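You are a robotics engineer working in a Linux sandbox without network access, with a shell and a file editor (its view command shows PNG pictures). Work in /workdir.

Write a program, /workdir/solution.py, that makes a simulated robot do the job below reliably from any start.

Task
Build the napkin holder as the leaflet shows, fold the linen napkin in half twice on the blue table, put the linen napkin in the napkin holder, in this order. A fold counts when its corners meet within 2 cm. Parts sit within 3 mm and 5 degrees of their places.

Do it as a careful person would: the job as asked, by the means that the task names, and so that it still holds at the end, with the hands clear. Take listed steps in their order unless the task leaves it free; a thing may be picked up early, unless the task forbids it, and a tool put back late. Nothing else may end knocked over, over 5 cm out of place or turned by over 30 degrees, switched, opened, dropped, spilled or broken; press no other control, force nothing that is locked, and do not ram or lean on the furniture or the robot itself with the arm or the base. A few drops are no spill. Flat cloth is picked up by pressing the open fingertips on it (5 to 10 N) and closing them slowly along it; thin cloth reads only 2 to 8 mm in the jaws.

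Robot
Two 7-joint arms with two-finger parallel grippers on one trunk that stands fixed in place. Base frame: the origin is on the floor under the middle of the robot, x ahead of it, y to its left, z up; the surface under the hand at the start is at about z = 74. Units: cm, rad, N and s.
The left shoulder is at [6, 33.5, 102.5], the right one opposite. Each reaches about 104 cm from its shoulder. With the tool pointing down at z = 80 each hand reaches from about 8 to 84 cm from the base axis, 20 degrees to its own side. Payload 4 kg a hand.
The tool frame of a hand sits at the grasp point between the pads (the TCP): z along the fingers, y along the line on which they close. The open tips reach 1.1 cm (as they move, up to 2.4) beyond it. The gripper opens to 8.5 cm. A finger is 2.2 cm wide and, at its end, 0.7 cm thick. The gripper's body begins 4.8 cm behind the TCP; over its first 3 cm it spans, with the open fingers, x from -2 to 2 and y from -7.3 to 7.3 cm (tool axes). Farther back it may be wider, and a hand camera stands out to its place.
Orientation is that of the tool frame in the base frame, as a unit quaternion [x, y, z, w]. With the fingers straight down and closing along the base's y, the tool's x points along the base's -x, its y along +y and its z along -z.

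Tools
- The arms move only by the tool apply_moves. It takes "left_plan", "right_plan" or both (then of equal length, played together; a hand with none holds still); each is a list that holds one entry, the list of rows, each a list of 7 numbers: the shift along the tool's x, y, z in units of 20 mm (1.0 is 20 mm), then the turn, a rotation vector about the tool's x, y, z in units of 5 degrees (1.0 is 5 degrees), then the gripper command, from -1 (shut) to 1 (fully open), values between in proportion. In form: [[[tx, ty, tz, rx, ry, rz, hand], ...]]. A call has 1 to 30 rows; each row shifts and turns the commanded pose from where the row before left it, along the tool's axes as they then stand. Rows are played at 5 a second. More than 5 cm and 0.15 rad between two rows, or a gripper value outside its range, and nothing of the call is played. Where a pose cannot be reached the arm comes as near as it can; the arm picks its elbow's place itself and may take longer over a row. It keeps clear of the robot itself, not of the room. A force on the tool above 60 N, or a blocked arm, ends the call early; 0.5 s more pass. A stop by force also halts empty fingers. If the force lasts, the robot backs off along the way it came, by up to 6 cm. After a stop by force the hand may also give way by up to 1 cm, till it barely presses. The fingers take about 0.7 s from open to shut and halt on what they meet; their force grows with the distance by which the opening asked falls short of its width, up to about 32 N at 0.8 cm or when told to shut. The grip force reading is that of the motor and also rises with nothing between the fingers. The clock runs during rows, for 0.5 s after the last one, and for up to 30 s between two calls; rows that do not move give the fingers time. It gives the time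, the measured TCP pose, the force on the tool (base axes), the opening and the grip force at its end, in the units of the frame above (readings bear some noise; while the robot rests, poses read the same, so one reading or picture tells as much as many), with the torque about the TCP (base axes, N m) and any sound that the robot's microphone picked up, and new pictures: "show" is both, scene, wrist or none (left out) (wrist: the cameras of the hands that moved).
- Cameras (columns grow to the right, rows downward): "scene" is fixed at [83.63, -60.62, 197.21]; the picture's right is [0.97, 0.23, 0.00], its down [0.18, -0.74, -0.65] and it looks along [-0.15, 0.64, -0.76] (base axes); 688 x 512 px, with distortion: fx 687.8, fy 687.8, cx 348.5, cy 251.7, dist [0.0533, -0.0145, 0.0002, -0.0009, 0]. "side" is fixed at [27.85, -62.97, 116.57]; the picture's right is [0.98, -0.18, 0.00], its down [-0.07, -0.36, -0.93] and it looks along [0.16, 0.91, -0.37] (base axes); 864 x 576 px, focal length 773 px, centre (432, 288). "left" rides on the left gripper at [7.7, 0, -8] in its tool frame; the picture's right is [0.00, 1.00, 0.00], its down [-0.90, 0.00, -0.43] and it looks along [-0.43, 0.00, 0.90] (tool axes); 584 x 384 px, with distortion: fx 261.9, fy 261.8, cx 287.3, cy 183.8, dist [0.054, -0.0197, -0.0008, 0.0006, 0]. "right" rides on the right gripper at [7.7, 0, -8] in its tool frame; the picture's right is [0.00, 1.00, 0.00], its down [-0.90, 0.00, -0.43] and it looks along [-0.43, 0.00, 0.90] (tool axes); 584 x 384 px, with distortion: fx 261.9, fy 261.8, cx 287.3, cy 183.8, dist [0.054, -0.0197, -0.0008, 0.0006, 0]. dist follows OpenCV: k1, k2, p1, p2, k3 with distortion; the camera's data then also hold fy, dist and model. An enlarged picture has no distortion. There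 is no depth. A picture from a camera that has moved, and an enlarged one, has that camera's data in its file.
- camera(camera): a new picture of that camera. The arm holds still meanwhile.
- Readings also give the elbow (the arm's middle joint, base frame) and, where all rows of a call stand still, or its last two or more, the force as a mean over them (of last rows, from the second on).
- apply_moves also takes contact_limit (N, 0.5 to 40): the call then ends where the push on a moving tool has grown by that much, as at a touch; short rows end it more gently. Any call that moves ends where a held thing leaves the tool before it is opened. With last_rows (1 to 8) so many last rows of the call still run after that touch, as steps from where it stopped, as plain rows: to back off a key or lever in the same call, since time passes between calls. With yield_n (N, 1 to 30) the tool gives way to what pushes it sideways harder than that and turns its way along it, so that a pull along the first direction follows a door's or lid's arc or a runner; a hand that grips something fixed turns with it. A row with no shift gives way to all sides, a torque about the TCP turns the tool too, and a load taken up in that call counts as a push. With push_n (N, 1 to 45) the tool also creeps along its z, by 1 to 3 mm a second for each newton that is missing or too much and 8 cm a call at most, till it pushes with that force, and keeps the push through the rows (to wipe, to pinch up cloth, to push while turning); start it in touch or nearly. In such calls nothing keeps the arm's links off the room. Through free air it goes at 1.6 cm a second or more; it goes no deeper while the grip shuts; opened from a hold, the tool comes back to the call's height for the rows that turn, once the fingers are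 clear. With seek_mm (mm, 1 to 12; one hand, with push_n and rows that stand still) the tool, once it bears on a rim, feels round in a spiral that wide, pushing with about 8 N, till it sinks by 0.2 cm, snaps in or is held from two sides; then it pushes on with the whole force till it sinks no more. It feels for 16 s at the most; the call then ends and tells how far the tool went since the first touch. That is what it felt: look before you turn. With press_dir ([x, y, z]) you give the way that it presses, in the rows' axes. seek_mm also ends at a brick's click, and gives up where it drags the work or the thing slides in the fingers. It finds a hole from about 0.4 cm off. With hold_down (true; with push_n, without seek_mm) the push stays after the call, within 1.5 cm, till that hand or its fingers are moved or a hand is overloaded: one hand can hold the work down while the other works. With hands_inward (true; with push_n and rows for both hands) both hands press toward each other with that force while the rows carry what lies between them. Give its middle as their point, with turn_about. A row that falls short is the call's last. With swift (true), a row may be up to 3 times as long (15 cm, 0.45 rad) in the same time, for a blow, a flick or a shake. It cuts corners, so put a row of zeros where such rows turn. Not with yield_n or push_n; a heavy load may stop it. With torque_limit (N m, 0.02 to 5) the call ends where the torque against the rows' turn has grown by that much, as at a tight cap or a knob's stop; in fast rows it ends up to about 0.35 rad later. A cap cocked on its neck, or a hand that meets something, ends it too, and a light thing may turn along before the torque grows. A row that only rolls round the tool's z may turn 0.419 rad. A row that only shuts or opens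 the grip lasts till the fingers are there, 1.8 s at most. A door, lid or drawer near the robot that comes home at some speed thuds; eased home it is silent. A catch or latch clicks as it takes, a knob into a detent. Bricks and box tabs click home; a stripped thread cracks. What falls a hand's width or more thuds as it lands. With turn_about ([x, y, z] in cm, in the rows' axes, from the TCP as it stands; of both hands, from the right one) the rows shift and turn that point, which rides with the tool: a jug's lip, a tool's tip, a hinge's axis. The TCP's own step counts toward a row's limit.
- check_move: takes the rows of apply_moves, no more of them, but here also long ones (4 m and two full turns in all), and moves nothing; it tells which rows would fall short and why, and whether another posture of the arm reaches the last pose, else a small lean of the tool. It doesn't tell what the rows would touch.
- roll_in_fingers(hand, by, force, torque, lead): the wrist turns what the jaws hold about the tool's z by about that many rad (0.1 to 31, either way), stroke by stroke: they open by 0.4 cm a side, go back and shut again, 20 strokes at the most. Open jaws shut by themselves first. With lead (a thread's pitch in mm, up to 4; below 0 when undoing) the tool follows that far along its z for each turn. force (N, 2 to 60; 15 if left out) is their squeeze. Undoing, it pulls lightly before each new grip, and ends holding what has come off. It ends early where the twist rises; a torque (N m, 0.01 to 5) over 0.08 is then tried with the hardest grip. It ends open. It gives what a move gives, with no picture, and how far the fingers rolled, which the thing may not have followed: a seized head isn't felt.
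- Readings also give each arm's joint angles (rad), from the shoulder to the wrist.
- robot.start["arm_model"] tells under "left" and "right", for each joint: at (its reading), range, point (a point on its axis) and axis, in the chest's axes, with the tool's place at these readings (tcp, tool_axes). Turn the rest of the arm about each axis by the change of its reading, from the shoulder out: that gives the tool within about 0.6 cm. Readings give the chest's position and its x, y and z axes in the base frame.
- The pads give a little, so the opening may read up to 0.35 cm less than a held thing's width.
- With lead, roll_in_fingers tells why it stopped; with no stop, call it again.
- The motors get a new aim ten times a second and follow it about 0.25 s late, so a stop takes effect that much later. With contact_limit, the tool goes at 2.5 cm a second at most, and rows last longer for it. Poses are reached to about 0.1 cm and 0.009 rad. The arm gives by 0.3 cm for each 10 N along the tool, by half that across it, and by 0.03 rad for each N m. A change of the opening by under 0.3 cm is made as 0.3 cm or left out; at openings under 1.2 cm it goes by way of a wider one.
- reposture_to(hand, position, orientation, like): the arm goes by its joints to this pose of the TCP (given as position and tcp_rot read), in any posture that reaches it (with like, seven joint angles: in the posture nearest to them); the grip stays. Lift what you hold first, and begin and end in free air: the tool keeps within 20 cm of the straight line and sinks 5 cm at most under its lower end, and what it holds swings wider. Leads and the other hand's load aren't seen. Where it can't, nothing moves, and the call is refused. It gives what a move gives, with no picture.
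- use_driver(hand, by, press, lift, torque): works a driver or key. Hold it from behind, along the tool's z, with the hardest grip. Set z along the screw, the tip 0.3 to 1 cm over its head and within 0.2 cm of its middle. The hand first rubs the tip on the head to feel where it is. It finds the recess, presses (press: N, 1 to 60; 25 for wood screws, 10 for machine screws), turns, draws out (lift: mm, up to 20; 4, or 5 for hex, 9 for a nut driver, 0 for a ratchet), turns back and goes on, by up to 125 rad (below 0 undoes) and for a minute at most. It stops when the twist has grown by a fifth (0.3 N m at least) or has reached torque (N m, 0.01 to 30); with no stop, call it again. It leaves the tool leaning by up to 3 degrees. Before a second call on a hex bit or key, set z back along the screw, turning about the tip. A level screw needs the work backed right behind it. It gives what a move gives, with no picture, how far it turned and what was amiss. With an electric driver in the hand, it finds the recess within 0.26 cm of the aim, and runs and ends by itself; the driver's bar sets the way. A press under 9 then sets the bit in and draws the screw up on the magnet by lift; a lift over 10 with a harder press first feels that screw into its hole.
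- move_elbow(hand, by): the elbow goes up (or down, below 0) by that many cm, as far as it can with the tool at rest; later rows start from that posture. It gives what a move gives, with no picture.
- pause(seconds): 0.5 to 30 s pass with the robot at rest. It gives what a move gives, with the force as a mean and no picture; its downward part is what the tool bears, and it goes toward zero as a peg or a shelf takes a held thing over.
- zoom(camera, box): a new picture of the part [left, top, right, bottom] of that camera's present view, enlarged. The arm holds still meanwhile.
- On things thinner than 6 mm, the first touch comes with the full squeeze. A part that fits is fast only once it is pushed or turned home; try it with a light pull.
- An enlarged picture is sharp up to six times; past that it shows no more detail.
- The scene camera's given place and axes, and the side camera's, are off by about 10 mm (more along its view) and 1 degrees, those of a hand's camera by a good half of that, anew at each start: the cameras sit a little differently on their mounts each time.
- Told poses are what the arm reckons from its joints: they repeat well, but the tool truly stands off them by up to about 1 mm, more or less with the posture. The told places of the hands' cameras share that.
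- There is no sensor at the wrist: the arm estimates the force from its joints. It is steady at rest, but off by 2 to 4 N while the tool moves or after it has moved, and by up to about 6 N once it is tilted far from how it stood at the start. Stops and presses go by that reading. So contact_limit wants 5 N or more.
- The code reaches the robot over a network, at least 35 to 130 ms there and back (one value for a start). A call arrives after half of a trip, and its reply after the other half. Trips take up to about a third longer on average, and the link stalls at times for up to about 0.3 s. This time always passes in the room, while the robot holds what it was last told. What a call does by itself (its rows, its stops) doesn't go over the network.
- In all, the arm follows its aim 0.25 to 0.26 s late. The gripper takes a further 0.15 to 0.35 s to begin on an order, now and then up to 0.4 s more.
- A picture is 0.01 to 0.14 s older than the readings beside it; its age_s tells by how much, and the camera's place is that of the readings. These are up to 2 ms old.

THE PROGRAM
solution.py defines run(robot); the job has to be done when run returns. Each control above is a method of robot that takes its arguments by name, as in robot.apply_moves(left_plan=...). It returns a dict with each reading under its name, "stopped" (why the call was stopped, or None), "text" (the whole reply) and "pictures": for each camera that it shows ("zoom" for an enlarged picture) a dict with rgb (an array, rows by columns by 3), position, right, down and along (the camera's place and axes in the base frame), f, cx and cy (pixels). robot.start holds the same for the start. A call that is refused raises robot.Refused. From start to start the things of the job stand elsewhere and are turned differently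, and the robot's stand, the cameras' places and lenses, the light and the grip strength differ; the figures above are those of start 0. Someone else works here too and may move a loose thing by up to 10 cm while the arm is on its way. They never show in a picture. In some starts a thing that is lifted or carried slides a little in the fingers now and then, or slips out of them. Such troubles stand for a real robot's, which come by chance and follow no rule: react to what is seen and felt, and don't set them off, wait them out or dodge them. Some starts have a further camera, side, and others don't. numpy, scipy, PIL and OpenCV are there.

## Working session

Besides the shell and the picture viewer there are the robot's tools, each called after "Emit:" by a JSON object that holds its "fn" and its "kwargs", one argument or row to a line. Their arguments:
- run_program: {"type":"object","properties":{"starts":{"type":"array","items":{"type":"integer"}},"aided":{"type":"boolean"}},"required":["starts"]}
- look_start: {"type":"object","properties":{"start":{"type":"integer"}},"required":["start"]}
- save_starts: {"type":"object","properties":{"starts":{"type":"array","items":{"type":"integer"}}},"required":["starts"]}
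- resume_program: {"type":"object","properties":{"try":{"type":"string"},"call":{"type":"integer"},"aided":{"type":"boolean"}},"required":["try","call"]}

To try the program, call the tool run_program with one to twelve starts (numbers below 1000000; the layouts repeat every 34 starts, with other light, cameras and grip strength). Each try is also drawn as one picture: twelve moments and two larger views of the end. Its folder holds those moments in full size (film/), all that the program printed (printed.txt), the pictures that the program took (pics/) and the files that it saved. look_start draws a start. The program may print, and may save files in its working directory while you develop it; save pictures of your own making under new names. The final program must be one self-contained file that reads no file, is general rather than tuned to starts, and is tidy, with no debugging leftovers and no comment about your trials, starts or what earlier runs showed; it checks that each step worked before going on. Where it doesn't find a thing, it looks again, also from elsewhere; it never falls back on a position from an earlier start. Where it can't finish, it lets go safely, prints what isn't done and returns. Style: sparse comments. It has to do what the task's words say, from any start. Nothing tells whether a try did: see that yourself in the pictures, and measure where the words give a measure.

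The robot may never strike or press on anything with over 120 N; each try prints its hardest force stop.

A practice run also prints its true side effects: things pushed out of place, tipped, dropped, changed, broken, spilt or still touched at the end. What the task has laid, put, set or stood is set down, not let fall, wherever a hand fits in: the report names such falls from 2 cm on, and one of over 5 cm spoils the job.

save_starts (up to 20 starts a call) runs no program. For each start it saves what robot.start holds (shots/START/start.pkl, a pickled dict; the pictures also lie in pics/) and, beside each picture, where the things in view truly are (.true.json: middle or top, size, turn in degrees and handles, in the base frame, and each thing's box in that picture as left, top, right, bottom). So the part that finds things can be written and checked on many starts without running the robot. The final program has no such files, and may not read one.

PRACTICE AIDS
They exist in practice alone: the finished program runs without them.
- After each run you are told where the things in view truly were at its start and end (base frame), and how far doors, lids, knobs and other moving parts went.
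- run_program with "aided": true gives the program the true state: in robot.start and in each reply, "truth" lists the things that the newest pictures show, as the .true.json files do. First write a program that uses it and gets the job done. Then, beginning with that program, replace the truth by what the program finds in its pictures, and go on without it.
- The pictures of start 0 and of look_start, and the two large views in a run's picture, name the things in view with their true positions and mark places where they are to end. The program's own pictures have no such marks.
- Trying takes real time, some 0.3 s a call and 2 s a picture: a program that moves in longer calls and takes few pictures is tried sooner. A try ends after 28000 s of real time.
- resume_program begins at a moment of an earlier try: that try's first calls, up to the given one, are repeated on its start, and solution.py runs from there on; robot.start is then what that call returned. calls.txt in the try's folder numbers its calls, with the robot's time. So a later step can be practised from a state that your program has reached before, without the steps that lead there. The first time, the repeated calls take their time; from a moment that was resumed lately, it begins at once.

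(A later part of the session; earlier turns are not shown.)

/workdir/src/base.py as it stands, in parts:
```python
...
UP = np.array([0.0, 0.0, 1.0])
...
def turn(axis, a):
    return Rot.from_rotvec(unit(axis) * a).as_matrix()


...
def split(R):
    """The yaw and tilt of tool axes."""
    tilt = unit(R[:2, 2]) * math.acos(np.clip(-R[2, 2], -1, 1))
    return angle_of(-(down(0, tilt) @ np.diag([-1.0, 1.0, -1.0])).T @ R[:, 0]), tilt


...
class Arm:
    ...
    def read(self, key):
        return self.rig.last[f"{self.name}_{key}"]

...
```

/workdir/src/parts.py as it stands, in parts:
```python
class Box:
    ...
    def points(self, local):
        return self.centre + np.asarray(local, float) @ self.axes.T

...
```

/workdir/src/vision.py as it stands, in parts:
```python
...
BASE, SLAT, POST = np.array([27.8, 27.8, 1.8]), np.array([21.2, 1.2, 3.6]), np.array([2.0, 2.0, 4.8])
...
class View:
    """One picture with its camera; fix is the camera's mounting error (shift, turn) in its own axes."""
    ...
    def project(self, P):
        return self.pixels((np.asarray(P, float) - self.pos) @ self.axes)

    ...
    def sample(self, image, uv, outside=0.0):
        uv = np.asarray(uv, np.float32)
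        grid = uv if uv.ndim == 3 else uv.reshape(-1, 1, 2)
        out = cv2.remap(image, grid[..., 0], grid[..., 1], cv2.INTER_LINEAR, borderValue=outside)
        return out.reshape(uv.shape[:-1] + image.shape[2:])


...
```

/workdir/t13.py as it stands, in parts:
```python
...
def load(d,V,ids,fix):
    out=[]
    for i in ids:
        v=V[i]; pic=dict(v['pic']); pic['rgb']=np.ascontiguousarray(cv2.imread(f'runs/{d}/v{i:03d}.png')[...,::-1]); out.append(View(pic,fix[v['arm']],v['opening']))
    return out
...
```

```bash
cd /workdir; ls; ls -d tries/* 2>/dev/null | tail -5; cat res.py sumry.py rl.py; grep -h -A3 "hung" */047_start*/log.txt 2>/dev/null | head -60
```

```text
__pycache__
crop.py
drops.py
exp.py
exp_047.py
exp_cycle.py
exp_reach.py
exp_tuft.py
explib.py
fold_047.py
fold_old.py
keep.py
last.py
lib.py
log.txt
mk.sh
mock.py
mont.py
pics
res.py
rl.py
rooms.pkl
runs
seen.py
shots
solution.py
spairs.py
src
src_bak_059
start0
states.pkl
sumry.py
t1.py
t10.py
t11.py
t12.py
t13.py
t14.py
t15.py
t16.py
t2.py
t3.py
t4.py
t5.py
t6.py
t7.py
t8.py
t9.py
tl.py
undef.py
v

def restore(robot, name):
    s=pickle.load(open('/workdir/states.pkl','rb'))[name]
    rig=Rig(robot); rig.left.fix,rig.right.fix=s['fix']['left'],s['fix']['right']
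    room=Room.__new__(Room); room.__dict__.update(s['room']); room.grid=Grid((14, -22), (96, 112), 0.3); room.near=round((room.near-4.5)/5)*5+4.5
    b=Builder(rig); b.room=room; b.base=Box(BASE,s['base']['centre'],turn(UP,math.radians(s['base']['yaw']))); b.filled=GROOVES+HOLES
    for a in (rig.left,rig.right): a.width=a.opening if a.opening>1.4 else 0
    return rig,b,Folder(rig,room,b.base,b.seated())
def snap(f,tag,cams='L'):
    rig=f.rig
    for c in cams:
        if c in 'LR': (rig.left if c=='L' else rig.right).look()
        else: rig.call('camera',camera={'S':'scene','D':'side'}[c])
    n=nap(rig); k=np.array(n['own_corners'])[ORDER] if n and ORDER else None
    st(rig,f"{tag} w {rig.left.opening} {rig.right.opening} tips {tip_of(rig.left)} {tip_of(rig.right)} j7 {rig.left.q[6]:.2f} {rig.right.q[6]:.2f} K {str(k.tolist()).replace(' ','') if k is not None else ''} top {n and n['top_z']}",'')
def order(rig):
    k=np.array(nap(rig)['own_corners']); near=np.argsort(k[:,0]); a,b=near[:2]
    for c,d in ((near[2],near[3]),(near[3],near[2])):
        if abs(a-d) in (1,3) and abs(b-c) in (1,3): ORDER[:]=[a,b,c,d]
import sys,re,glob
run=sys.argv[1]; mode=sys.argv[2] if len(sys.argv)>2 else 'f'
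for d in sorted(glob.glob(f'runs/{run}_start*'),key=lambda d:int(d.split('start')[1])):
    L=open(d+'/log.txt').read().split('\n'); s=d.split('start')[1]
    head=' '.join(l.split(' Fri')[0].split(' Sat')[0][:26] for l in L if l.startswith(('variant','lane')))
    if mode=='s':
        o=[]
        for l in L:
            m=re.match(r'\[(\d+)s c(\d+) v(\d+)\] (\S+) ?(.*)',l)
            if m:
                t,r=m[4],m[5]
                if t=='seen': o.append(f"v{m[3]}:{float(r.split()[1]):.2f}")
                elif t=='round': o.append('D' if int(r) else 'S')
                elif t=='mishap': o.append('!'+r.replace('the napkin was ','')[:9]+r[r.rfind(' w '):].replace(' w ','/').replace(' ','/'))
                elif t=='sweep': o.append('~'+r.split(',')[0][1:])
                elif t=='flat': o.append('FLAT')
                elif t=='end': o.append('END')
            elif 'TEXT' in l: o.append('T'+l.split()[1][0]+''.join(re.findall(r'joint (\d)',l)))
            elif 'Trouble:' in l or 'Error' in l: o.append(l[-30:])
        print(s,head,' '.join(o))
    else:
        print('==',s,head); pin=''
        for l in L:
            m=re.match(r'\[(\d+)s c(\d+) v(\d+)\] (\S+) ?(.*)',l)
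            if not m: continue
            t,r=m[4],m[5]
            if t=='pinched': pin='pin '+' '.join(f'{a}/{b}' for a,b in re.findall(r'lean (\S+) F \S+ w (\S+)',r))
            if t=='unjam': pin+=' U'+r
            k=re.search(r'F[12] .*',r)
            if k and t in('hung','seen','end'):
                sz=re.search(r'size (\S+ \S+)',r); kk=re.sub(r' +',' ',k[0]).replace('[ ','[').replace(' ]',']')
                if 'F1' in kk: kk=kk.split(' z ')[0]
                else: kk=kk.split(' z ')[0] if t=='hung' else kk.split(' top')[0]
                if t=='hung' and 'F1' in kk: continue
                print(f' c{m[2]} v{m[3]}',t,sz[1] if sz else pin if t=='hung' else '',kk)
import sys,re
for d in sys.argv[1:]:
    print('==',d); L=open(f'runs/{d}/log.txt').read().split('\n'); n=0; prev=''
    for l in L:
        n=n+1 if l.startswith('   stray') else 0
        if n>2: continue
        l=re.sub(r'array\(|\)|np.float64\(','',l); l=re.sub(r'(\d\.\d\d)\d+',r'\1',l); l=re.sub(r' +',' ',l); l=re.sub(r' c\d+ ',' ',l)
        if ' parts ' in l: print(l.split('parts')[0],'parts',l.count('21.2['),l.count('2.0['))
        elif 'lifted' in l:
            if 'shift' in prev or prev=='L1': print('   ',l.split('p=')[1].split(' gf')[0]); prev='L1' if 'shift' in prev else ''; continue
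        elif re.search('DROP|stray|TRUE|shift|TEXT|Error|LONG|seen|pinched',l) or 'STOP' in l and 'sank' not in l: print(l[:150])
        elif 'press' in l and abs(float(l.split('press ')[1].split()[0]))>0.25: print(l[:30])
        elif re.search(r'\] (part|base) 0\.[0-5]',l): print(l[:60])
        if 'STOP' not in l and 'TEXT' not in l: prev=l
[408s c214 v39] hung w 0.21 0.21 F1 near [0.2 0.2 0.4] far [ 0.4  1.9 -0.3] z [79.9 79.5 80.3 80. ]
[423s c219 v40] seen area 0.512 M [53.8  33.84] a -0.00 size 36.35 18.53 hidden 0 F1 near [0.5 0.2 0. ] far [0.5 0.3 0. ] z [74.1 74.1 74.1 74.1]
[439s c223 v40] pinched r [53.8  28.53 74.4 ] lean 0.30 F 9.4 w 0.27 l [54.07 41.54 74.18] lean 0.00 F 7.4 w 0.71
F2 w8.5 F8 top 4.4 4.1 excess 0.6 0.5 wl [0.71]
[441s c226 v42] hung w 0.4 0.27 F2 max 3.7 x [ 0.  -0.2 -0.2  0.4] y [ 1.6  0.3 -1.5 -0.4] z [79.7 77.8 77.7 79.2] top 95.2
[455s c231 v43] seen area 0.267 M [47.48 33.91] a -0.04 size 18.83 19.94 hidden 0 F2 max 3.3 x [ 0.7 -0.9 -0.5  0.8] y [ 1.6  0.3 -1.5 -0.4] z [74.1 74.1 74.2 74.1] top 76.7
CYCLE way [1. 0.] w6.4 i2.5 d3.2 t0 F8
[465s c235 v43] pinched r [51.22 27.07 74.42] lean 0.30 F 9.0 w 0.36 l [49.69 41.81 74.26] lean 0.00 F 9.0 w 0.92
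[467s c237 v44] hung w 0.71 0.36 F2 max 2.8 x [ 0.1 -0.4 -0.2  0.7] y [ 1.  -0.  -0.9 -0. ] z [84.6 82.5 82.5 84. ] top 97.0
[480s c242 v45] seen area 0.253 M [49.49 35.41] a -0.16 size 17.88 19.36 hidden 0 F2 max 2.4 x [ 1.  -0.9 -0.7  0.5] y [ 1.  -0.1 -0.7 -0.3] z [74.1 74.4 74.3 74.2] top 77.0
CYCLE way [1. 0.] w6.4 i2.5 d3.2 t0.1 F8
[489s c246 v45] pinched r [51.84 28.85 74.43] lean 0.32 F 8.1 w 0.61 l [51.71 42.76 74.2 ] lean 0.10 F 6.7 w 0.48
[492s c248 v46] hung w 0.48 0.44 F2 max 2.7 x [-0.3 -0.7  0.   0.8] y [ 1.1  0.1 -0.5 -0.7] z [85.2 83.  83.1 84. ] top 97.3
[504s c253 v47] seen area 0.247 M [49.83 34.27] a -0.13 size 17.43 19.25 hidden 0 F2 max 2.5 x [ 1.1 -1.  -0.6  0.6] y [ 1.  -0.4 -0.3 -0.2] z [74.1 74.3 74.3 74.1] top 77.1
CYCLE way [1. 0.] w8.5 i3.5 d4.2 t0 F8
[514s c257 v47] pinched r [50.52 28.02 74.47] lean 0.30 F 9.2 w 0.92 l [50.6  41.92 74.27] lean 0.00 F 6.9 w 0.84
[517s c259 v48] hung w 0.48 0.61 F2 max 2.6 x [-0.5 -0.5  0.2  0.9] y [ 0.9 -0.5 -0.2 -0.2] z [86.7 84.5 84.9 86. ] top 98.0
[531s c264 v49] seen area 0.228 M [50.96 33.98] a -0.12 size 16.21 18.90 hidden 0 F2 max 2.4 x [ 0.8 -1.1 -0.4  0.7] y [ 0.7 -0.7  0.   0. ] z [74.1 74.2 74.3 74.1] top 77.0
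CYCLE way [1. 0.] w6.4 i2.5 d0 t0.05 F8
[542s c268 v49] pinched r [55.75 27.63 74.4 ] lean 0.30 F 9.1 w 0.44 l [56.29 41.   74.23] lean 0.05 F 7.9 w 0.92
[544s c270 v50] hung w 0.53 0.44 F2 max 4.2 x [-1.1 -2.   1.5  1.7] y [ 1.4 -0.2 -0.9 -0.2] z [86.3 83.9 84.  85.1] top 97.2
[557s c275 v51] seen area 0.220 M [50.15 33.89] a -0.09 size 15.85 19.04 hidden 0 F2 max 2.9 x [ 1.  -1.2 -0.6  0.7] y [ 0.7 -1.2  0.3  0.2] z [74.1 74.3 74.3 74.1] top 77.2
CYCLE way [1. 0.] w6.4 i2.5 d3.2 t0 F18
[571s c279 v51] pinched r [52.87 28.34 74.44] lean 0.30 F 20.9 w 0.53 l [52.73 41.38 74.24] lean 0.00 F 22.6 w 0.63
[573s c281 v52] hung w 0.61 0.44 F2 max 3.0 x [-1.  -1.2  1.1  1.1] y [ 0.2 -0.4 -0.2  0.4] z [85.7 84.  84.4 85.7] top 96.9
[586s c286 v53] seen area 0.209 M [49.79 34.2 ] a -0.08 size 15.80 18.84 hidden 0 F2 max 3.3 x [ 0.5 -1.6 -0.2  1.2] y [ 0.1 -1.2  0.6  0.4] z [74.3 74.4 74.3 74.1] top 77.2
CYCLE way [1. 0.] w4.6 i1.6 d2.3 t0.1 F16
[597s c290 v53] pinched r [53.66 28.42 74.41] lean 0.32 F 16.3 w 0.4 l [53.61 41.4  74.15] lean 0.10 F 15.7 w 0.76
[599s c292 v54] hung w 0.63 0.4 F2 max 3.6 x [-0.5 -1.2  0.8  0.8] y [ 0.1 -0.9 -0.2  0.9] z [84.5 82.9 83.3 85.3] top 96.0
[613s c297 v55] seen area 0.209 M [49.   33.54] a -0.03 size 15.58 18.61 hidden 0 F2 max 3.1 x [ 0.4 -1.4 -0.3  1.3] y [ 0.4 -1.1  0.4  0.5] z [74.3 74.3 74.3 74.1] top 77.4
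CYCLE way [1. 0.] w6.4 i2.5 d3.2 t0 F8
[622s c301 v55] pinched r [51.2  27.5  74.44] lean 0.30 F 7.9 w 0.63 l [50.58 40.86 74.26] lean 0.00 F 7.7 w 1.05
[626s c303 v56] hung w 1.01 0.4 F2 max 2.6 x [-0.2 -0.9  0.6  0.6] y [-0.1 -0.6 -0.1  0.8] z [86.3 84.5 84.4 86.1] top 96.6
[638s c308 v57] seen area 0.208 M [50.01 33.15] a -0.01 size 15.51 18.89 hidden 0 F2 max 2.2 x [ 0.9 -1.  -0.8  0.7] y [ 0.3 -0.9  0.3  0.3] z [74.3 74.2 74.4 74.1] top 77.5
CYCLE way [1. 0.] w6.4 i2.5 d3.2 t0.1 F8
[649s c312 v57] pinched r [52.12 27.12 74.41] lean 0.32 F 9.3 w 0.4 l [51.26 40.63 74.18] lean 0.10 F 7.3 w 0.44
[651s c314 v58] hung w 0.44 0.4 F2 max 2.3 x [-0.4 -0.6  0.1  0.8] y [ 0.  -1.   0.6  0.2] z [87.2 85.1 85.3 86.4] top 97.0
[664s c319 v59] seen area 0.213 M [49.75 34.02] a -0.09 size 16.05 18.98 hidden 0 F2 max 2.3 x [ 1.1 -0.9 -0.5  0.5] y [ 0.2 -1.   0.7  0. ] z [74.3 74.3 74.3 74.1] top 77.3
CYCLE way [1. 0.] w8.5 i3.5 d4.2 t0 F8
[675s c323 v59] pinched r [49.78 28.1  74.45] lean 0.30 F 9.2 w 0.4 l [49.44 41.58 74.29] lean 0.00 F 9.1 w 0.63
[677s c325 v60] hung w 0.61 0.4 F2 max 4.4 x [-0.7 -1.5  0.8  1.4] y [ 1.  -0.5 -0.2 -0.1] z [91.2 88.9 87.2 88.6] top 98.2
[690s c330 v61] seen area 0.194 M [51.36 33.5 ] a -0.05 size 14.68 19.45 hidden 0 F2 max 2.9 x [ 1.6 -0.7 -1.1  0.1] y [ 0.2 -1.   0.4  0.2] z [75.3 74.5 74.4 74.2] top 77.7
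CYCLE way [1. 0.] w6.4 i2.5 d0 t0.05 F8
[702s c334 v61] pinched r [55.71 26.92 74.39] lean 0.30 F 8.9 w 1.01 l [55.53 41.17 74.2 ] lean 0.05 F 7.5 w 0.97
[705s c336 v62] hung w 0.92 0.88 F2 max 3.7 x [-0.5 -1.1  0.7  1. ] y [ 0.4 -0.9  0.1  0.4] z [89.7 87.5 86.2 87.2] top 96.9
[718s c341 v63] seen area 0.197 M [50.12 34.66] a -0.07 size 15.07 18.91 hidden 0 F2 max 3.3 x [ 2.1 -0.3 -1.2 -0.7] y [ 0.2 -0.8  0.6 -0.1] z [74.4 74.3 74.3 74.1] top 77.0
CYCLE way [1. 0.] w6.4 i2.5 d3.2 t0 F18
[729s c345 v63] pinched r [52.46 29.11 74.46] lean 0.30 F 19.2 w 0.61 l [52.07 42.04 74.23] lean 0.00 F 18.2 w 0.67
[732s c347 v64] hung w 0.61 0.61 F2 max 5.2 x [-1.5 -0.5  0.4  1.7] y [ 1.1 -1.   0.4 -0.4] z [90.3 87.3 85.7 86.5] top 96.9
[745s c352 v65] seen area 0.193 M [50.59 33.71] a -0.07 size 14.83 19.03 hidden 0 F2 max 4.2 x [ 2.8 -0.5 -1.4 -0.8] y [ 0.5 -1.2  0.8 -0.1] z [74.1 74.3 74.2 74.1] top 77.3
CYCLE way [1. 0.] w4.6 i1.6 d2.3 t0.1 F16
[755s c356 v65] pinched r [54.62 27.78 74.37] lean 0.32 F 17.2 w 0.71 l [54.16 41.05 74.18] lean 0.10 F 14.1 w 0.57
[758s c358 v66] hung w 0.53 0.36 F2 max 8.0 x [-0.6 -1.2  0.9  1. ] y [ 0.9 -0.6  1.4 -1.6] z [89.3 86.2 85.1 81.9] top 96.1
[771s c363 v67] seen area 0.207 M [48.83 34.59] a -0.11 size 17.04 18.50 hidden 0 F2 max 11.1 x [ 4.4  0.8  0.1 -5.3] y [ 1.4  0.2  2.2 -3.9] z [74.1 74.2 74.2 74.3] top 77.5
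CYCLE way [1. 0.] w6.4 i2.5 d3.2 t0 F8
[781s c367 v67] pinched r [51.24 28.46 74.48] lean 0.30 F 8.0 w 0.71 l [51.57 41.63 74.22] lean 0.00 F 7.8 w 0.48
[784s c369 v68] hung w 0.48 0.67 F2 max 11.1 x [-0.1 -0.7  1.2 -0.5] y [ 2.  -0.3  1.1 -2.7] z [92.2 88.  86.4 82.1] top 97.7
[796s c374 v69] seen area 0.209 M [49.45 34.14] a -0.12 size 17.75 18.79 hidden 0 F2 max 12.9 x [ 4.9  1.   0.4 -6.2] y [ 1.8  0.5  2.5 -4.8] z [74.1 74.2 74.2 74.2] top 77.4
DONE Fri Dec 25 18:31:55 2026
--
```

```bash
cd /workdir; for d in runs/047_start*; do echo $d $(grep -m1 -A1 "hung.*F1" $d/log.txt | tail -1 | cut -c1-170); done; grep -n -m1 -A3 "hung.*F1" runs/047_start3/log.txt | cut -c1-200; cat states.pkl | wc -c; python3 - <<'E'
import pickle
s=pickle.load(open('/workdir/states.pkl','rb')); print(list(s)); print({k:(v if k!='top' else '') for k,v in s['047_start3']['room'].items()} if '047_start3' in s else '')
E
tail -30 runs/058_start0/log.txt | cut -c1-220; ls runs/058_start0
```

```text
runs/047_start0 [423s c219 v40] seen area 0.512 M [53.8 33.84] a -0.00 size 36.35 18.53 hidden 0 F1 near [0.5 0.2 0. ] far [0.5 0.3 0. ] z [74.1 74.1 74.1 74.1]
runs/047_start15 [423s c235 v43] seen area 0.511 M [54.71 37.67] a -0.00 size 36.24 18.39 hidden 0 F1 near [ 0.7 -0.2 0.4] far [0.6 0.4 0. ] z [74.5 74.1 74.1 74.1]
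runs/047_start16 [520s c285 v55] seen area 0.518 M [49.04 31.84] a -0.02 size 36.92 18.61 hidden 0 F1 near [0.9 1.6 0. ] far [1.2 0.1 0. ] z [74.1 74.1 74.1 74.1]
runs/047_start19 [442s c240 v44] seen area 0.518 M [49.02 33.77] a 0.02 size 36.40 18.79 hidden 0 F1 near [-0.2 0.5 0.1] far [-0.2 0.4 0.2] z [74.2 74.1 74.1 74.3]
runs/047_start20 [424s c237 v43] seen area 0.517 M [53.95 29. ] a 0.00 size 36.60 18.60 hidden 0 F1 near [ 1. 0.6 -0.1] far [1.3 0. 0.2] z [74.1 74.2 74.1 74.3]
runs/047_start23 [420s c232 v42] seen area 0.522 M [54.48 32.89] a 0.01 size 36.40 19.06 hidden 0 F1 near [-1.2 0.5 0. ] far [-1.1 2.6 0. ] z [74.1 74.1 74.1 74.1]
runs/047_start25 [440s c234 v42] seen area 0.506 M [54.44 33.73] a -0.01 size 36.23 18.47 hidden 0 F1 near [0.4 0. 0.1] far [ 0.3 -0.1 0. ] z [74.2 74.1 74.1 74.1]
runs/047_start28 [451s c242 v45] seen area 0.513 M [54.8 28.85] a 0.00 size 36.20 18.60 hidden 0 F1 near [-0.2 0.2 0. ] far [0.1 0.3 0.3] z [74.1 74.1 74.1 74.4]
runs/047_start3 [434s c242 v44] seen area 0.560 M [54.91 29.36] a 0.00 size 36.67 21.49 hidden 147 F1 near [0.5 0. 0. ] far [ 0.2 -0.1 0. ] z [74.1 74.1 74.1 74.1]
runs/047_start61
runs/047_start8
runs/047_start9
78:[420s c237 v43] hung w 0.23 0.2 F1 near [0.4 1.7 1.1] far [0.2 0.3 0.7] z [80.2 79.1 79.7 80.4]
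79-[434s c242 v44] seen area 0.560 M [54.91 29.36] a 0.00 size 36.67 21.49 hidden 147 F1 near [0.5 0.  0. ] far [ 0.2 -0.1  0. ] z [74.1 74.1 74.1 74.1]
80-[434s c242 v44] mishap F1 w 8.53 2.09
81-[443s c248 v46] seen area 0.520 M [54.98 30.85] a -0.02 size 36.56 18.42 hidden 0 K [[36.9,39.7,74.1],[37.4,39.7,74.1],[72.8,39.2,74.1],[72.6,39.3,74.1]] pairs 0.2 0.5 max 35.9 top 75.3
505915
['047_start0', '047_start16', '047_start19', '047_start25']

[424s c2 v0] seen area 0.512 M [53.8  33.94] a -0.01 size 36.33 18.60 hidden 0 F1 near [0.5 0.2 0. ] far [0.5 0.3 0. ] z [74.1 74.1 74.1 74.1]
[439s c9 v1] seen area 0.440 M [50.83 33.75] a -0.01 size 31.50 18.34 hidden 91 F1 near [-0.5  0.3  1.1] far [0.5 0.3 0. ] z [72.4 71.3 74.1 74.1]
[439s c9 v1] corner [30.72 42.84] [66.22 42.35] 17.85 3.78
[456s c14 v2] took w 0.21 0.21 tips [31.68 40.72 75.15] [31.63 27.1  75.18] K [[31.9,42.7,76.0],[31.2,42.2,75.7],[65.8,42.1,74.1],[66.3,42.4,74.1]] top 76.2
[464s c17 v3] took w 0.21 0.21 tips [65.79 40.29 74.99] [64.44 27.26 75.56] K [[65.2,42.2,76.2],[66.6,41.7,75.9],[65.8,42.2,74.1],[66.4,42.5,74.1]] top 77.3
[471s c21 v4] took w 0.21 3.19 tips [65.81 40.39 75.04] [59.35 21.33 87.38] K [[65.3,42.2,76.3],[66.6,41.7,75.9],[65.8,42.2,74.1],[66.4,42.5,74.1]] top 76.3
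[481s c25 v5] seen area 0.262 M [57.74 33.55] a -0.01 size 18.37 18.57 hidden 0 F2 max 1.4 x [-0.2  0.5 -0.4  0.2] y [ 0.3 -0.3 -0.1  0.2] z [74.5 75.1 74.1 74.1] top 75.6
[498s c32 v6] seen area 0.165 M [41.04 33.5 ] a 0.00 size 11.67 18.30 hidden 92 F2 max 1.2 x [-0.1  0.2 -0.4  0.2] y [ 0.2 -0.2 -0.2  0.1] z [74.6 75.1 74.1 74.1] top 75.3
[498s c32 v6] corner [28.67 42.45] [46.44 42.41] 17.7 5.83
[515s c37 v7] took w 0.4 0.36 tips [31.61 39.57 75.21] [31.69 27.55 75.18] K [[46.1,42.5,74.5],[46.5,42.2,75.0],[45.9,42.1,74.1],[46.5,42.4,74.1]] top 76.8
[519s c39 v8] took w 0.36 0.32 tips [37.67 39.76 97.85] [37.61 27.81 97.12] K [[39.2,43.4,83.2],[39.7,43.1,83.4],[37.2,43.2,83.7],[37.7,43.4,83.0]] top 100.6
[527s c42 v9] took w 0.36 0.36 tips [64.23 11.62 77.35] [61.87  0.51 77.45] K [[50.6,18.4,76.0],[50.6,18.4,75.9],[51.0,17.8,76.6],[50.4,18.2,76.2]] top 80.3
[538s c47 v10] end w 8.48 3.15 tips [56.23  7.01 96.93] [ 26.02 -33.92 105.7 ] j7 -1.96 0.47 K [[51.1,18.2,76.0],[51.1,18.2,75.9],[51.5,17.6,76.6],[50.9,18.0,76.2]] top 77.0
F2 max 1.0 x [-0.  -0.   0.4 -0.2] y [ 0.2  0.2 -0.4  0. ] z [76.  75.9 76.6 76.2] top 77.0
calls.txt
film
film.png
log.txt
pics
printed.txt
solution.py
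v000.png
v001.png
v002.png
v003.png
v004.png
v005.png
v006.png
v007.png
v008.png
v009.png
v010.png
views.pkl
```

```bash
cd /workdir; python3 mont.py v/m.png 2 584 runs/047_start3/v044.png runs/047_start3/v045.png runs/058_start0/v009.png runs/058_start0/v010.png; cat mont.py; cat seen.py | head -30
```

```text
import sys,cv2,numpy as np
def mont(files,cols,out,w=None,labels=None):
    ims=[]
    for i,f in enumerate(files):
        im=cv2.imread(f) if isinstance(f,str) else f.copy()
        if im is None: im=np.zeros((100,100,3),np.uint8)
        if w: im=cv2.resize(im,(w,int(im.shape[0]*w/im.shape[1])),interpolation=cv2.INTER_AREA if w<im.shape[1] else cv2.INTER_CUBIC)
        l=labels[i] if labels else (f[-28:] if isinstance(f,str) else str(i))
        cv2.putText(im,l,(4,14),cv2.FONT_HERSHEY_SIMPLEX,0.45,(0,0,0),3);cv2.putText(im,l,(4,14),cv2.FONT_HERSHEY_SIMPLEX,0.45,(255,255,255),1)
        ims.append(im)
    H=max(i.shape[0] for i in ims);W=max(i.shape[1] for i in ims)
    rows=(len(ims)+cols-1)//cols
    M=np.zeros((rows*H,cols*W,3),np.uint8)
    for k,im in enumerate(ims):
        M[k//cols*H:k//cols*H+im.shape[0],k%cols*W:k%cols*W+im.shape[1]]=im
    cv2.imwrite(out,M)
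if __name__=='__main__':
    mont(sys.argv[4:],int(sys.argv[2]),sys.argv[1],int(sys.argv[3]) or None)
import sys,pickle,re,cv2,numpy as np
sys.path.insert(0,'.')
exec(open('src/base.py').read()+open('src/vision.py').read())
# usage: seen.py out cols run:start[:v,v..] ...
tiles=[]
for spec in sys.argv[3:]:
    p=spec.split(':'); d=f'runs/{p[0]}_start{p[1]}'
    V=pickle.load(open(d+'/views.pkl','rb'))
    ks=[int(k) for k in p[2].split(',')] if len(p)>2 else [k for k,v in enumerate(V) if 'outline' in v]
    for k in ks:
        v=V[k]; pic=dict(v['pic']); pic['rgb']=cv2.imread(f'{d}/v{k:03d}.png')[...,::-1]
        view=View(pic,v['fix'],v['opening']); c=v['outline'].mean(0) if 'outline' in v else np.array([55,45])
        g=Grid(c-25,c+25,0.25); im=g.seen(view,np.ascontiguousarray(view.rgb[...,::-1]),74.2)[0].copy()
        for t in v['truth'] or []:
            if t['name']=='linen napkin' and 'own_corners' in t:
                for n,q in enumerate(t['own_corners']):
                    i,j=g.index(q); cv2.circle(im,(int(j),int(i)),3,[(0,0,255),(0,255,0),(255,0,255),(255,255,0)][n],-1)
        im=np.ascontiguousarray(im[::-1,::-1]); cv2.putText(im,f'{p[1]} v{k}',(2,12),0,0.45,(255,255,255),1); tiles.append(im[:200,:200])
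n=int(sys.argv[2]); tiles+=[np.zeros_like(tiles[0])]*(-len(tiles)%n)
cv2.imwrite(sys.argv[1],np.vstack([np.hstack(tiles[i:i+n]) for i in range(0,len(tiles),n)]))
```

View /workdir/v/m.png

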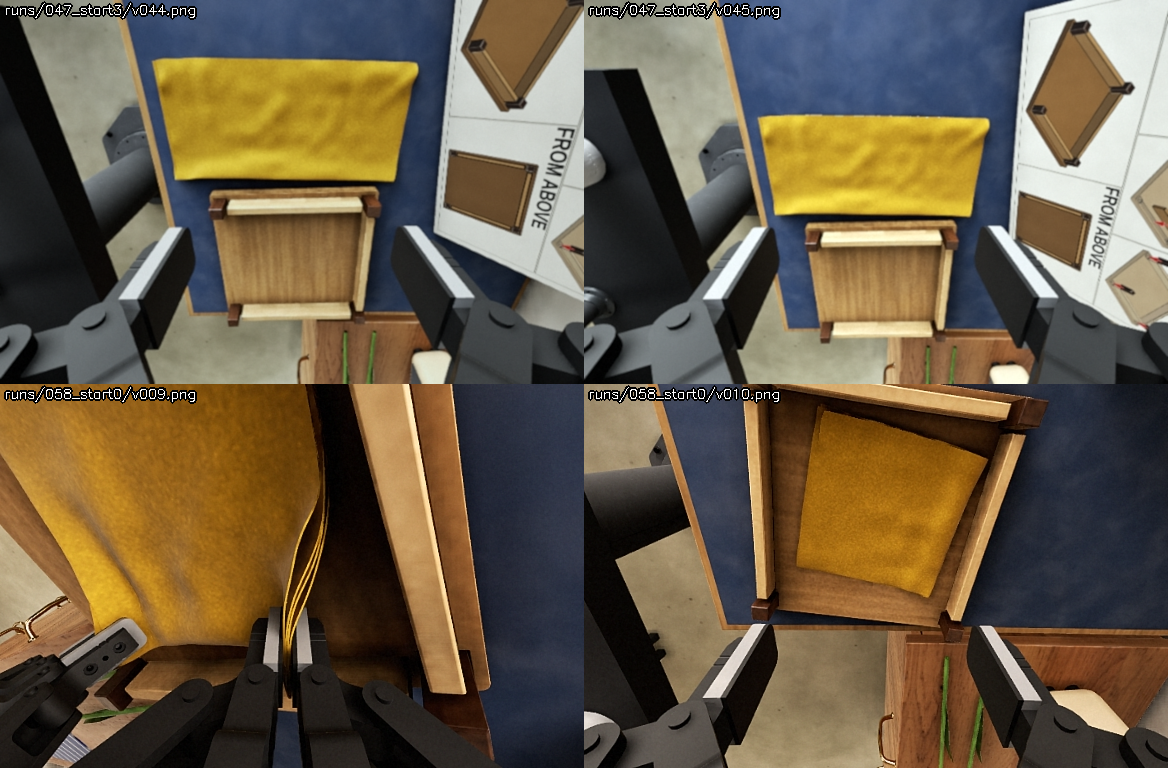

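```bash
cd /workdir; cat > t17.py <<'E'
import sys,pickle,glob,re
exec(open('src/base.py').read()+open('src/vision.py').read()+open('src/parts.py').read()+open('src/cloth.py').read())
np.set_printoptions(precision=2,suppress=True,linewidth=200)
def load(d,k,V):
    v=V[k]; pic=dict(v['pic']); pic['rgb']=cv2.imread(f'{d}/v{k:03d}.png')[...,::-1]; return View(pic,v['fix'],v['opening'])
if __name__=='__main__':
    d='runs/047_start3'; V=pickle.load(open(d+'/views.pkl','rb')); v=load(d,44,V)
    for r in range(174,196,1): print(r,v.rgb[r,290],round(float(v.warm[r,290]),2),end=' | ')
    print()
    seen=set()
    for d in sorted(glob.glob('runs/0[45]*_start*')):
        s=d.split('start')[1]
        if s in seen: continue
        try: V=pickle.load(open(d+'/views.pkl','rb'))
        except: continue
        W,N=[],[]
        for k in range(min(len(V),16)):
            T=V[k]['truth'] or []
            b=[t for t in T if t['name']=='napkin holder' and 'centre' in t]; n=[t for t in T if t['name']=='linen napkin' and 'own_corners' in t]
            v=load(d,k,V); img=cv2.GaussianBlur(v.rgb.astype(np.float32),(0,0),0.7)
            if b and V[k]['arm']=='left':
                g=np.stack(np.meshgrid(np.arange(-9,9,.5),np.arange(-9,9,.5)),-1).reshape(-1,2); P=Box(BASE,b[0]['centre'],turn(UP,math.radians(b[0]['yaw']))).points(np.c_[g,np.full(len(g),.9)])
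                uv=v.project(P); ok=v.sample(v.free,uv)>.99; W.append(v.sample(img,uv)[ok])
            if n and 'centre' in n[0] and V[k]['arm']=='left':
                g=np.stack(np.meshgrid(np.arange(-3,3,.3),np.arange(-3,3,.3)),-1).reshape(-1,2); P=np.c_[g+n[0]['centre'][:2],np.full(len(g),75)]
                uv=v.project(P); ok=v.sample(v.free,uv)>.99; N.append(v.sample(img,uv)[ok])
        if not W or not N: continue
        seen.add(s); W,N=np.concatenate(W),np.concatenate(N)
        f=lambda c:(c[:,1]-c[:,2])/(c[:,1]+c[:,2]+12); g=lambda c:(c[:,0]-2*c[:,1]+c[:,2])/(c.sum(1)+12)
        print(s,'wood',np.percentile(f(W),[1,50,99]),np.percentile(g(W),[1,50]),int(np.median(W.sum(1))),'nap',np.percentile(f(N),[3,20,50]),np.percentile(g(N),[50,80,97]),int(np.median(N.sum(1))))
E
python3 t17.py
```

```text
174 [196 166  44] 0.6 | 175 [194 163  43] 0.61 | 176 [187 154  40] 0.61 | 177 [178 143  39] 0.59 | 178 [158 128  42] 0.57 | 179 [98 76 19] 0.6 | 180 [35 23  0] 0.65 | 181 [9 4 0] 0.46 | 182 [7 5 7] 0.04 | 183 [ 6  6 11] -0.14 | 184 [ 7  8 13] -0.16 | 185 [ 8  8 12] -0.09 | 186 [7 6 4] 0.19 | 187 [26 17  5] 0.38 | 188 [87 66 40] 0.34 | 189 [145 115  73] 0.32 | 190 [157 123  73] 0.34 | 191 [159 121  69] 0.36 | 192 [163 124  73] 0.36 | 193 [165 125  74] 0.37 | 194 [151 108  60] 0.4 | 195 [143 100  54] 0.42 | 
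0 wood [0.22 0.27 0.3 ] [-0.02 -0.  ] 358 nap [0.33 0.5  0.59] [-0.11 -0.09  0.  ] 318
13 wood [0.12 0.18 0.22] [-0.05 -0.04] 435 nap [0.12 0.3  0.44] [-0.14 -0.1  -0.02] 350
15 wood [0.15 0.21 0.24] [-0.03 -0.01] 395 nap [0.36 0.55 0.63] [-0.09 -0.08 -0.05] 244
16 wood [0.18 0.25 0.28] [-0.03 -0.01] 331 nap [0.14 0.29 0.45] [-0.07  0.    0.19] 228
19 wood [0.21 0.27 0.31] [-0.03 -0.01] 298 nap [0.17 0.31 0.41] [-0.2  -0.11  0.11] 600
20 wood [0.15 0.22 0.25] [-0.04 -0.02] 397 nap [0.21 0.38 0.5 ] [-0.11 -0.07 -0.03] 243
23 wood [0.15 0.21 0.25] [-0.09 -0.06] 588 nap [0.1  0.35 0.48] [-0.18 -0.11 -0.  ] 524
25 wood [0.13 0.19 0.22] [-0.02 -0.  ] 372 nap [0.28 0.45 0.56] [-0.12 -0.1  -0.05] 231
3 wood [0.17 0.23 0.26] [-0.06 -0.04] 399 nap [0.27 0.43 0.52] [-0.15 -0.11 -0.08] 247
33 wood [0.18 0.24 0.27] [-0.02  0.  ] 372 nap [0.13 0.3  0.51] [-0.05  0.05  0.25] 211
61 wood [0.21 0.25 0.28] [-0.02  0.  ] 366 nap [0.3  0.49 0.6 ] [-0.11 -0.09 -0.04] 302
7 wood [0.12 0.19 0.23] [-0.05 -0.03] 436 nap [0.38 0.55 0.66] [-0.1  -0.09 -0.06] 225
28 wood [0.11 0.2  0.23] [-0.05 -0.03] 425 nap [0.16 0.46 0.59] [-0.12 -0.1  -0.06] 191
8 wood [0.16 0.25 0.28] [-0.02 -0.  ] 382 nap [0.11 0.32 0.48] [-0.05  0.02  0.19] 173
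9 wood [0.12 0.26 0.29] [-0.06 -0.04] 420 nap [0.33 0.48 0.53] [-0.15 -0.14 -0.07] 398Traceback (most recent call last):
  File "/workdir/t17.py", line 30, in <module>
    print(s,'wood',np.percentile(f(W),[1,50,99]),np.percentile(g(W),[1,50]),int(np.median(W.sum(1))),'nap',np.percentile(f(N),[3,20,50]),np.percentile(g(N),[50,80,97]),int(np.median(N.sum(1))))
                                                                                                           ~~~~~~~~~~~~~^^^^^^^^^^^^^^^^
    return _quantile_unchecked(
        a, q, axis, out, overwrite_input, method, keepdims, weights)
    return _ureduce(a,
                    func=_quantile_ureduce_func,
    ...<5 lines>...
                    overwrite_input=overwrite_input,
                    method=method)
    r = func(a, **kwargs)
    result = _quantile(arr,
                       quantiles=q,
    ...<2 lines>...
                       out=out,
                       weights=wgt)
    slices_having_nans = np.isnan(arr[-1, ...])
                                  ~~~^^^^^^^^^
IndexError: index -1 is out of bounds for axis 0 with size 0
```

```bash
cd /workdir; cat > t18.py <<'E'
from t17 import *
W,N=[],[]; seen=set()
for d in sorted(glob.glob('runs/0[345]*_start*'),reverse=True):
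    s=d.split('start')[1]
    try: V=pickle.load(open(d+'/views.pkl','rb'))
    except: continue
    cloth=any('outline' in v for v in V)
    if (s,cloth) in seen or cloth and len(V)<30: continue
    seen.add((s,cloth))
    for k in range(len(V)):
        T=V[k]['truth'] or []
        if V[k]['arm']!='left' or not (k<16 and len(V)>20 or 'outline' in V[k]): continue
        b=[t for t in T if t['name']=='napkin holder' and 'centre' in t]
        v=load(d,k,V); img=v.colour**2
        if b and k<16 and not cloth:
            g=np.stack(np.meshgrid(np.arange(-9,9,.7),np.arange(-9,9,.7)),-1).reshape(-1,2); P=Box(BASE,b[0]['centre'],turn(UP,math.radians(b[0]['yaw']))).points(np.c_[g,np.full(len(g),.9)])
            uv=v.project(P); ok=v.sample(v.free,uv)>.99; W.append(v.sample(img,uv)[ok])
        if 'outline' in V[k] and cv2.contourArea(V[k]['outline'].astype(np.float32))>0.85*35.5**2:
            g=np.stack(np.meshgrid(np.arange(-12,12,.7),np.arange(-12,12,.7)),-1).reshape(-1,2); P=np.c_[g+V[k]['outline'].mean(0),np.full(len(g),74.2)]
            uv=v.project(P); ok=v.sample(v.free,uv)>.99; N.append(v.sample(img,uv)[ok])
W,N=np.concatenate(W),np.concatenate(N)
f=lambda c:(c[:,1]-c[:,2])/(c[:,1]+c[:,2]+12)-2*(c[:,0]-2*c[:,1]+c[:,2])/(c.sum(1)+12)
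g=lambda c:(3*c[:,1]-c[:,0]-2*c[:,2])/(c.sum(1)+12)
for lo in range(50,765,50):
    w,n=(c[(c.sum(1)>=lo)&(c.sum(1)<lo+50)] for c in (W,N))
    print(lo,len(w),len(n),*[np.percentile(h(c),q) if len(c) else '-' for h in (f,g) for c,q in ((w,[50,99]),(n,[1,10,50]))])
E
python3 t18.py
```

```text
50 0 0 - - - -
100 9 19 [0.35 0.39] [0.68 0.78 0.91] [0.17 0.2 ] [0.31 0.35 0.42]
150 23 94 [0.31 0.35] [0.66 0.8  0.96] [0.16 0.18] [0.31 0.38 0.45]
200 62 605 [0.27 0.33] [0.63 0.84 0.95] [0.14 0.17] [0.31 0.39 0.45]
250 1912 1477 [0.26 0.31] [0.69 0.83 0.91] [0.14 0.16] [0.34 0.4  0.44]
300 8795 4430 [0.26 0.32] [0.8  0.85 0.91] [0.14 0.17] [0.39 0.41 0.45]
350 19674 5098 [0.27 0.37] [0.84 0.88 0.92] [0.15 0.2 ] [0.41 0.43 0.46]
400 24759 5285 [0.29 0.38] [0.88 0.91 0.94] [0.16 0.2 ] [0.44 0.46 0.48]
450 15996 1550 [0.31 0.37] [0.86 0.89 0.94] [0.17 0.2 ] [0.45 0.47 0.49]
500 3588 50 [0.31 0.37] [0.75 0.84 0.93] [0.17 0.2 ] [0.4  0.45 0.49]
550 235 7 [0.28 0.35] [0.77 0.77 0.78] [0.16 0.2 ] [0.42 0.42 0.42]
600 45 0 [0.22 0.25] - [0.12 0.14] -
650 8 0 [0.15 0.2 ] - [0.09 0.12] -
700 0 0 - - - -
750 0 0 - - - -
```

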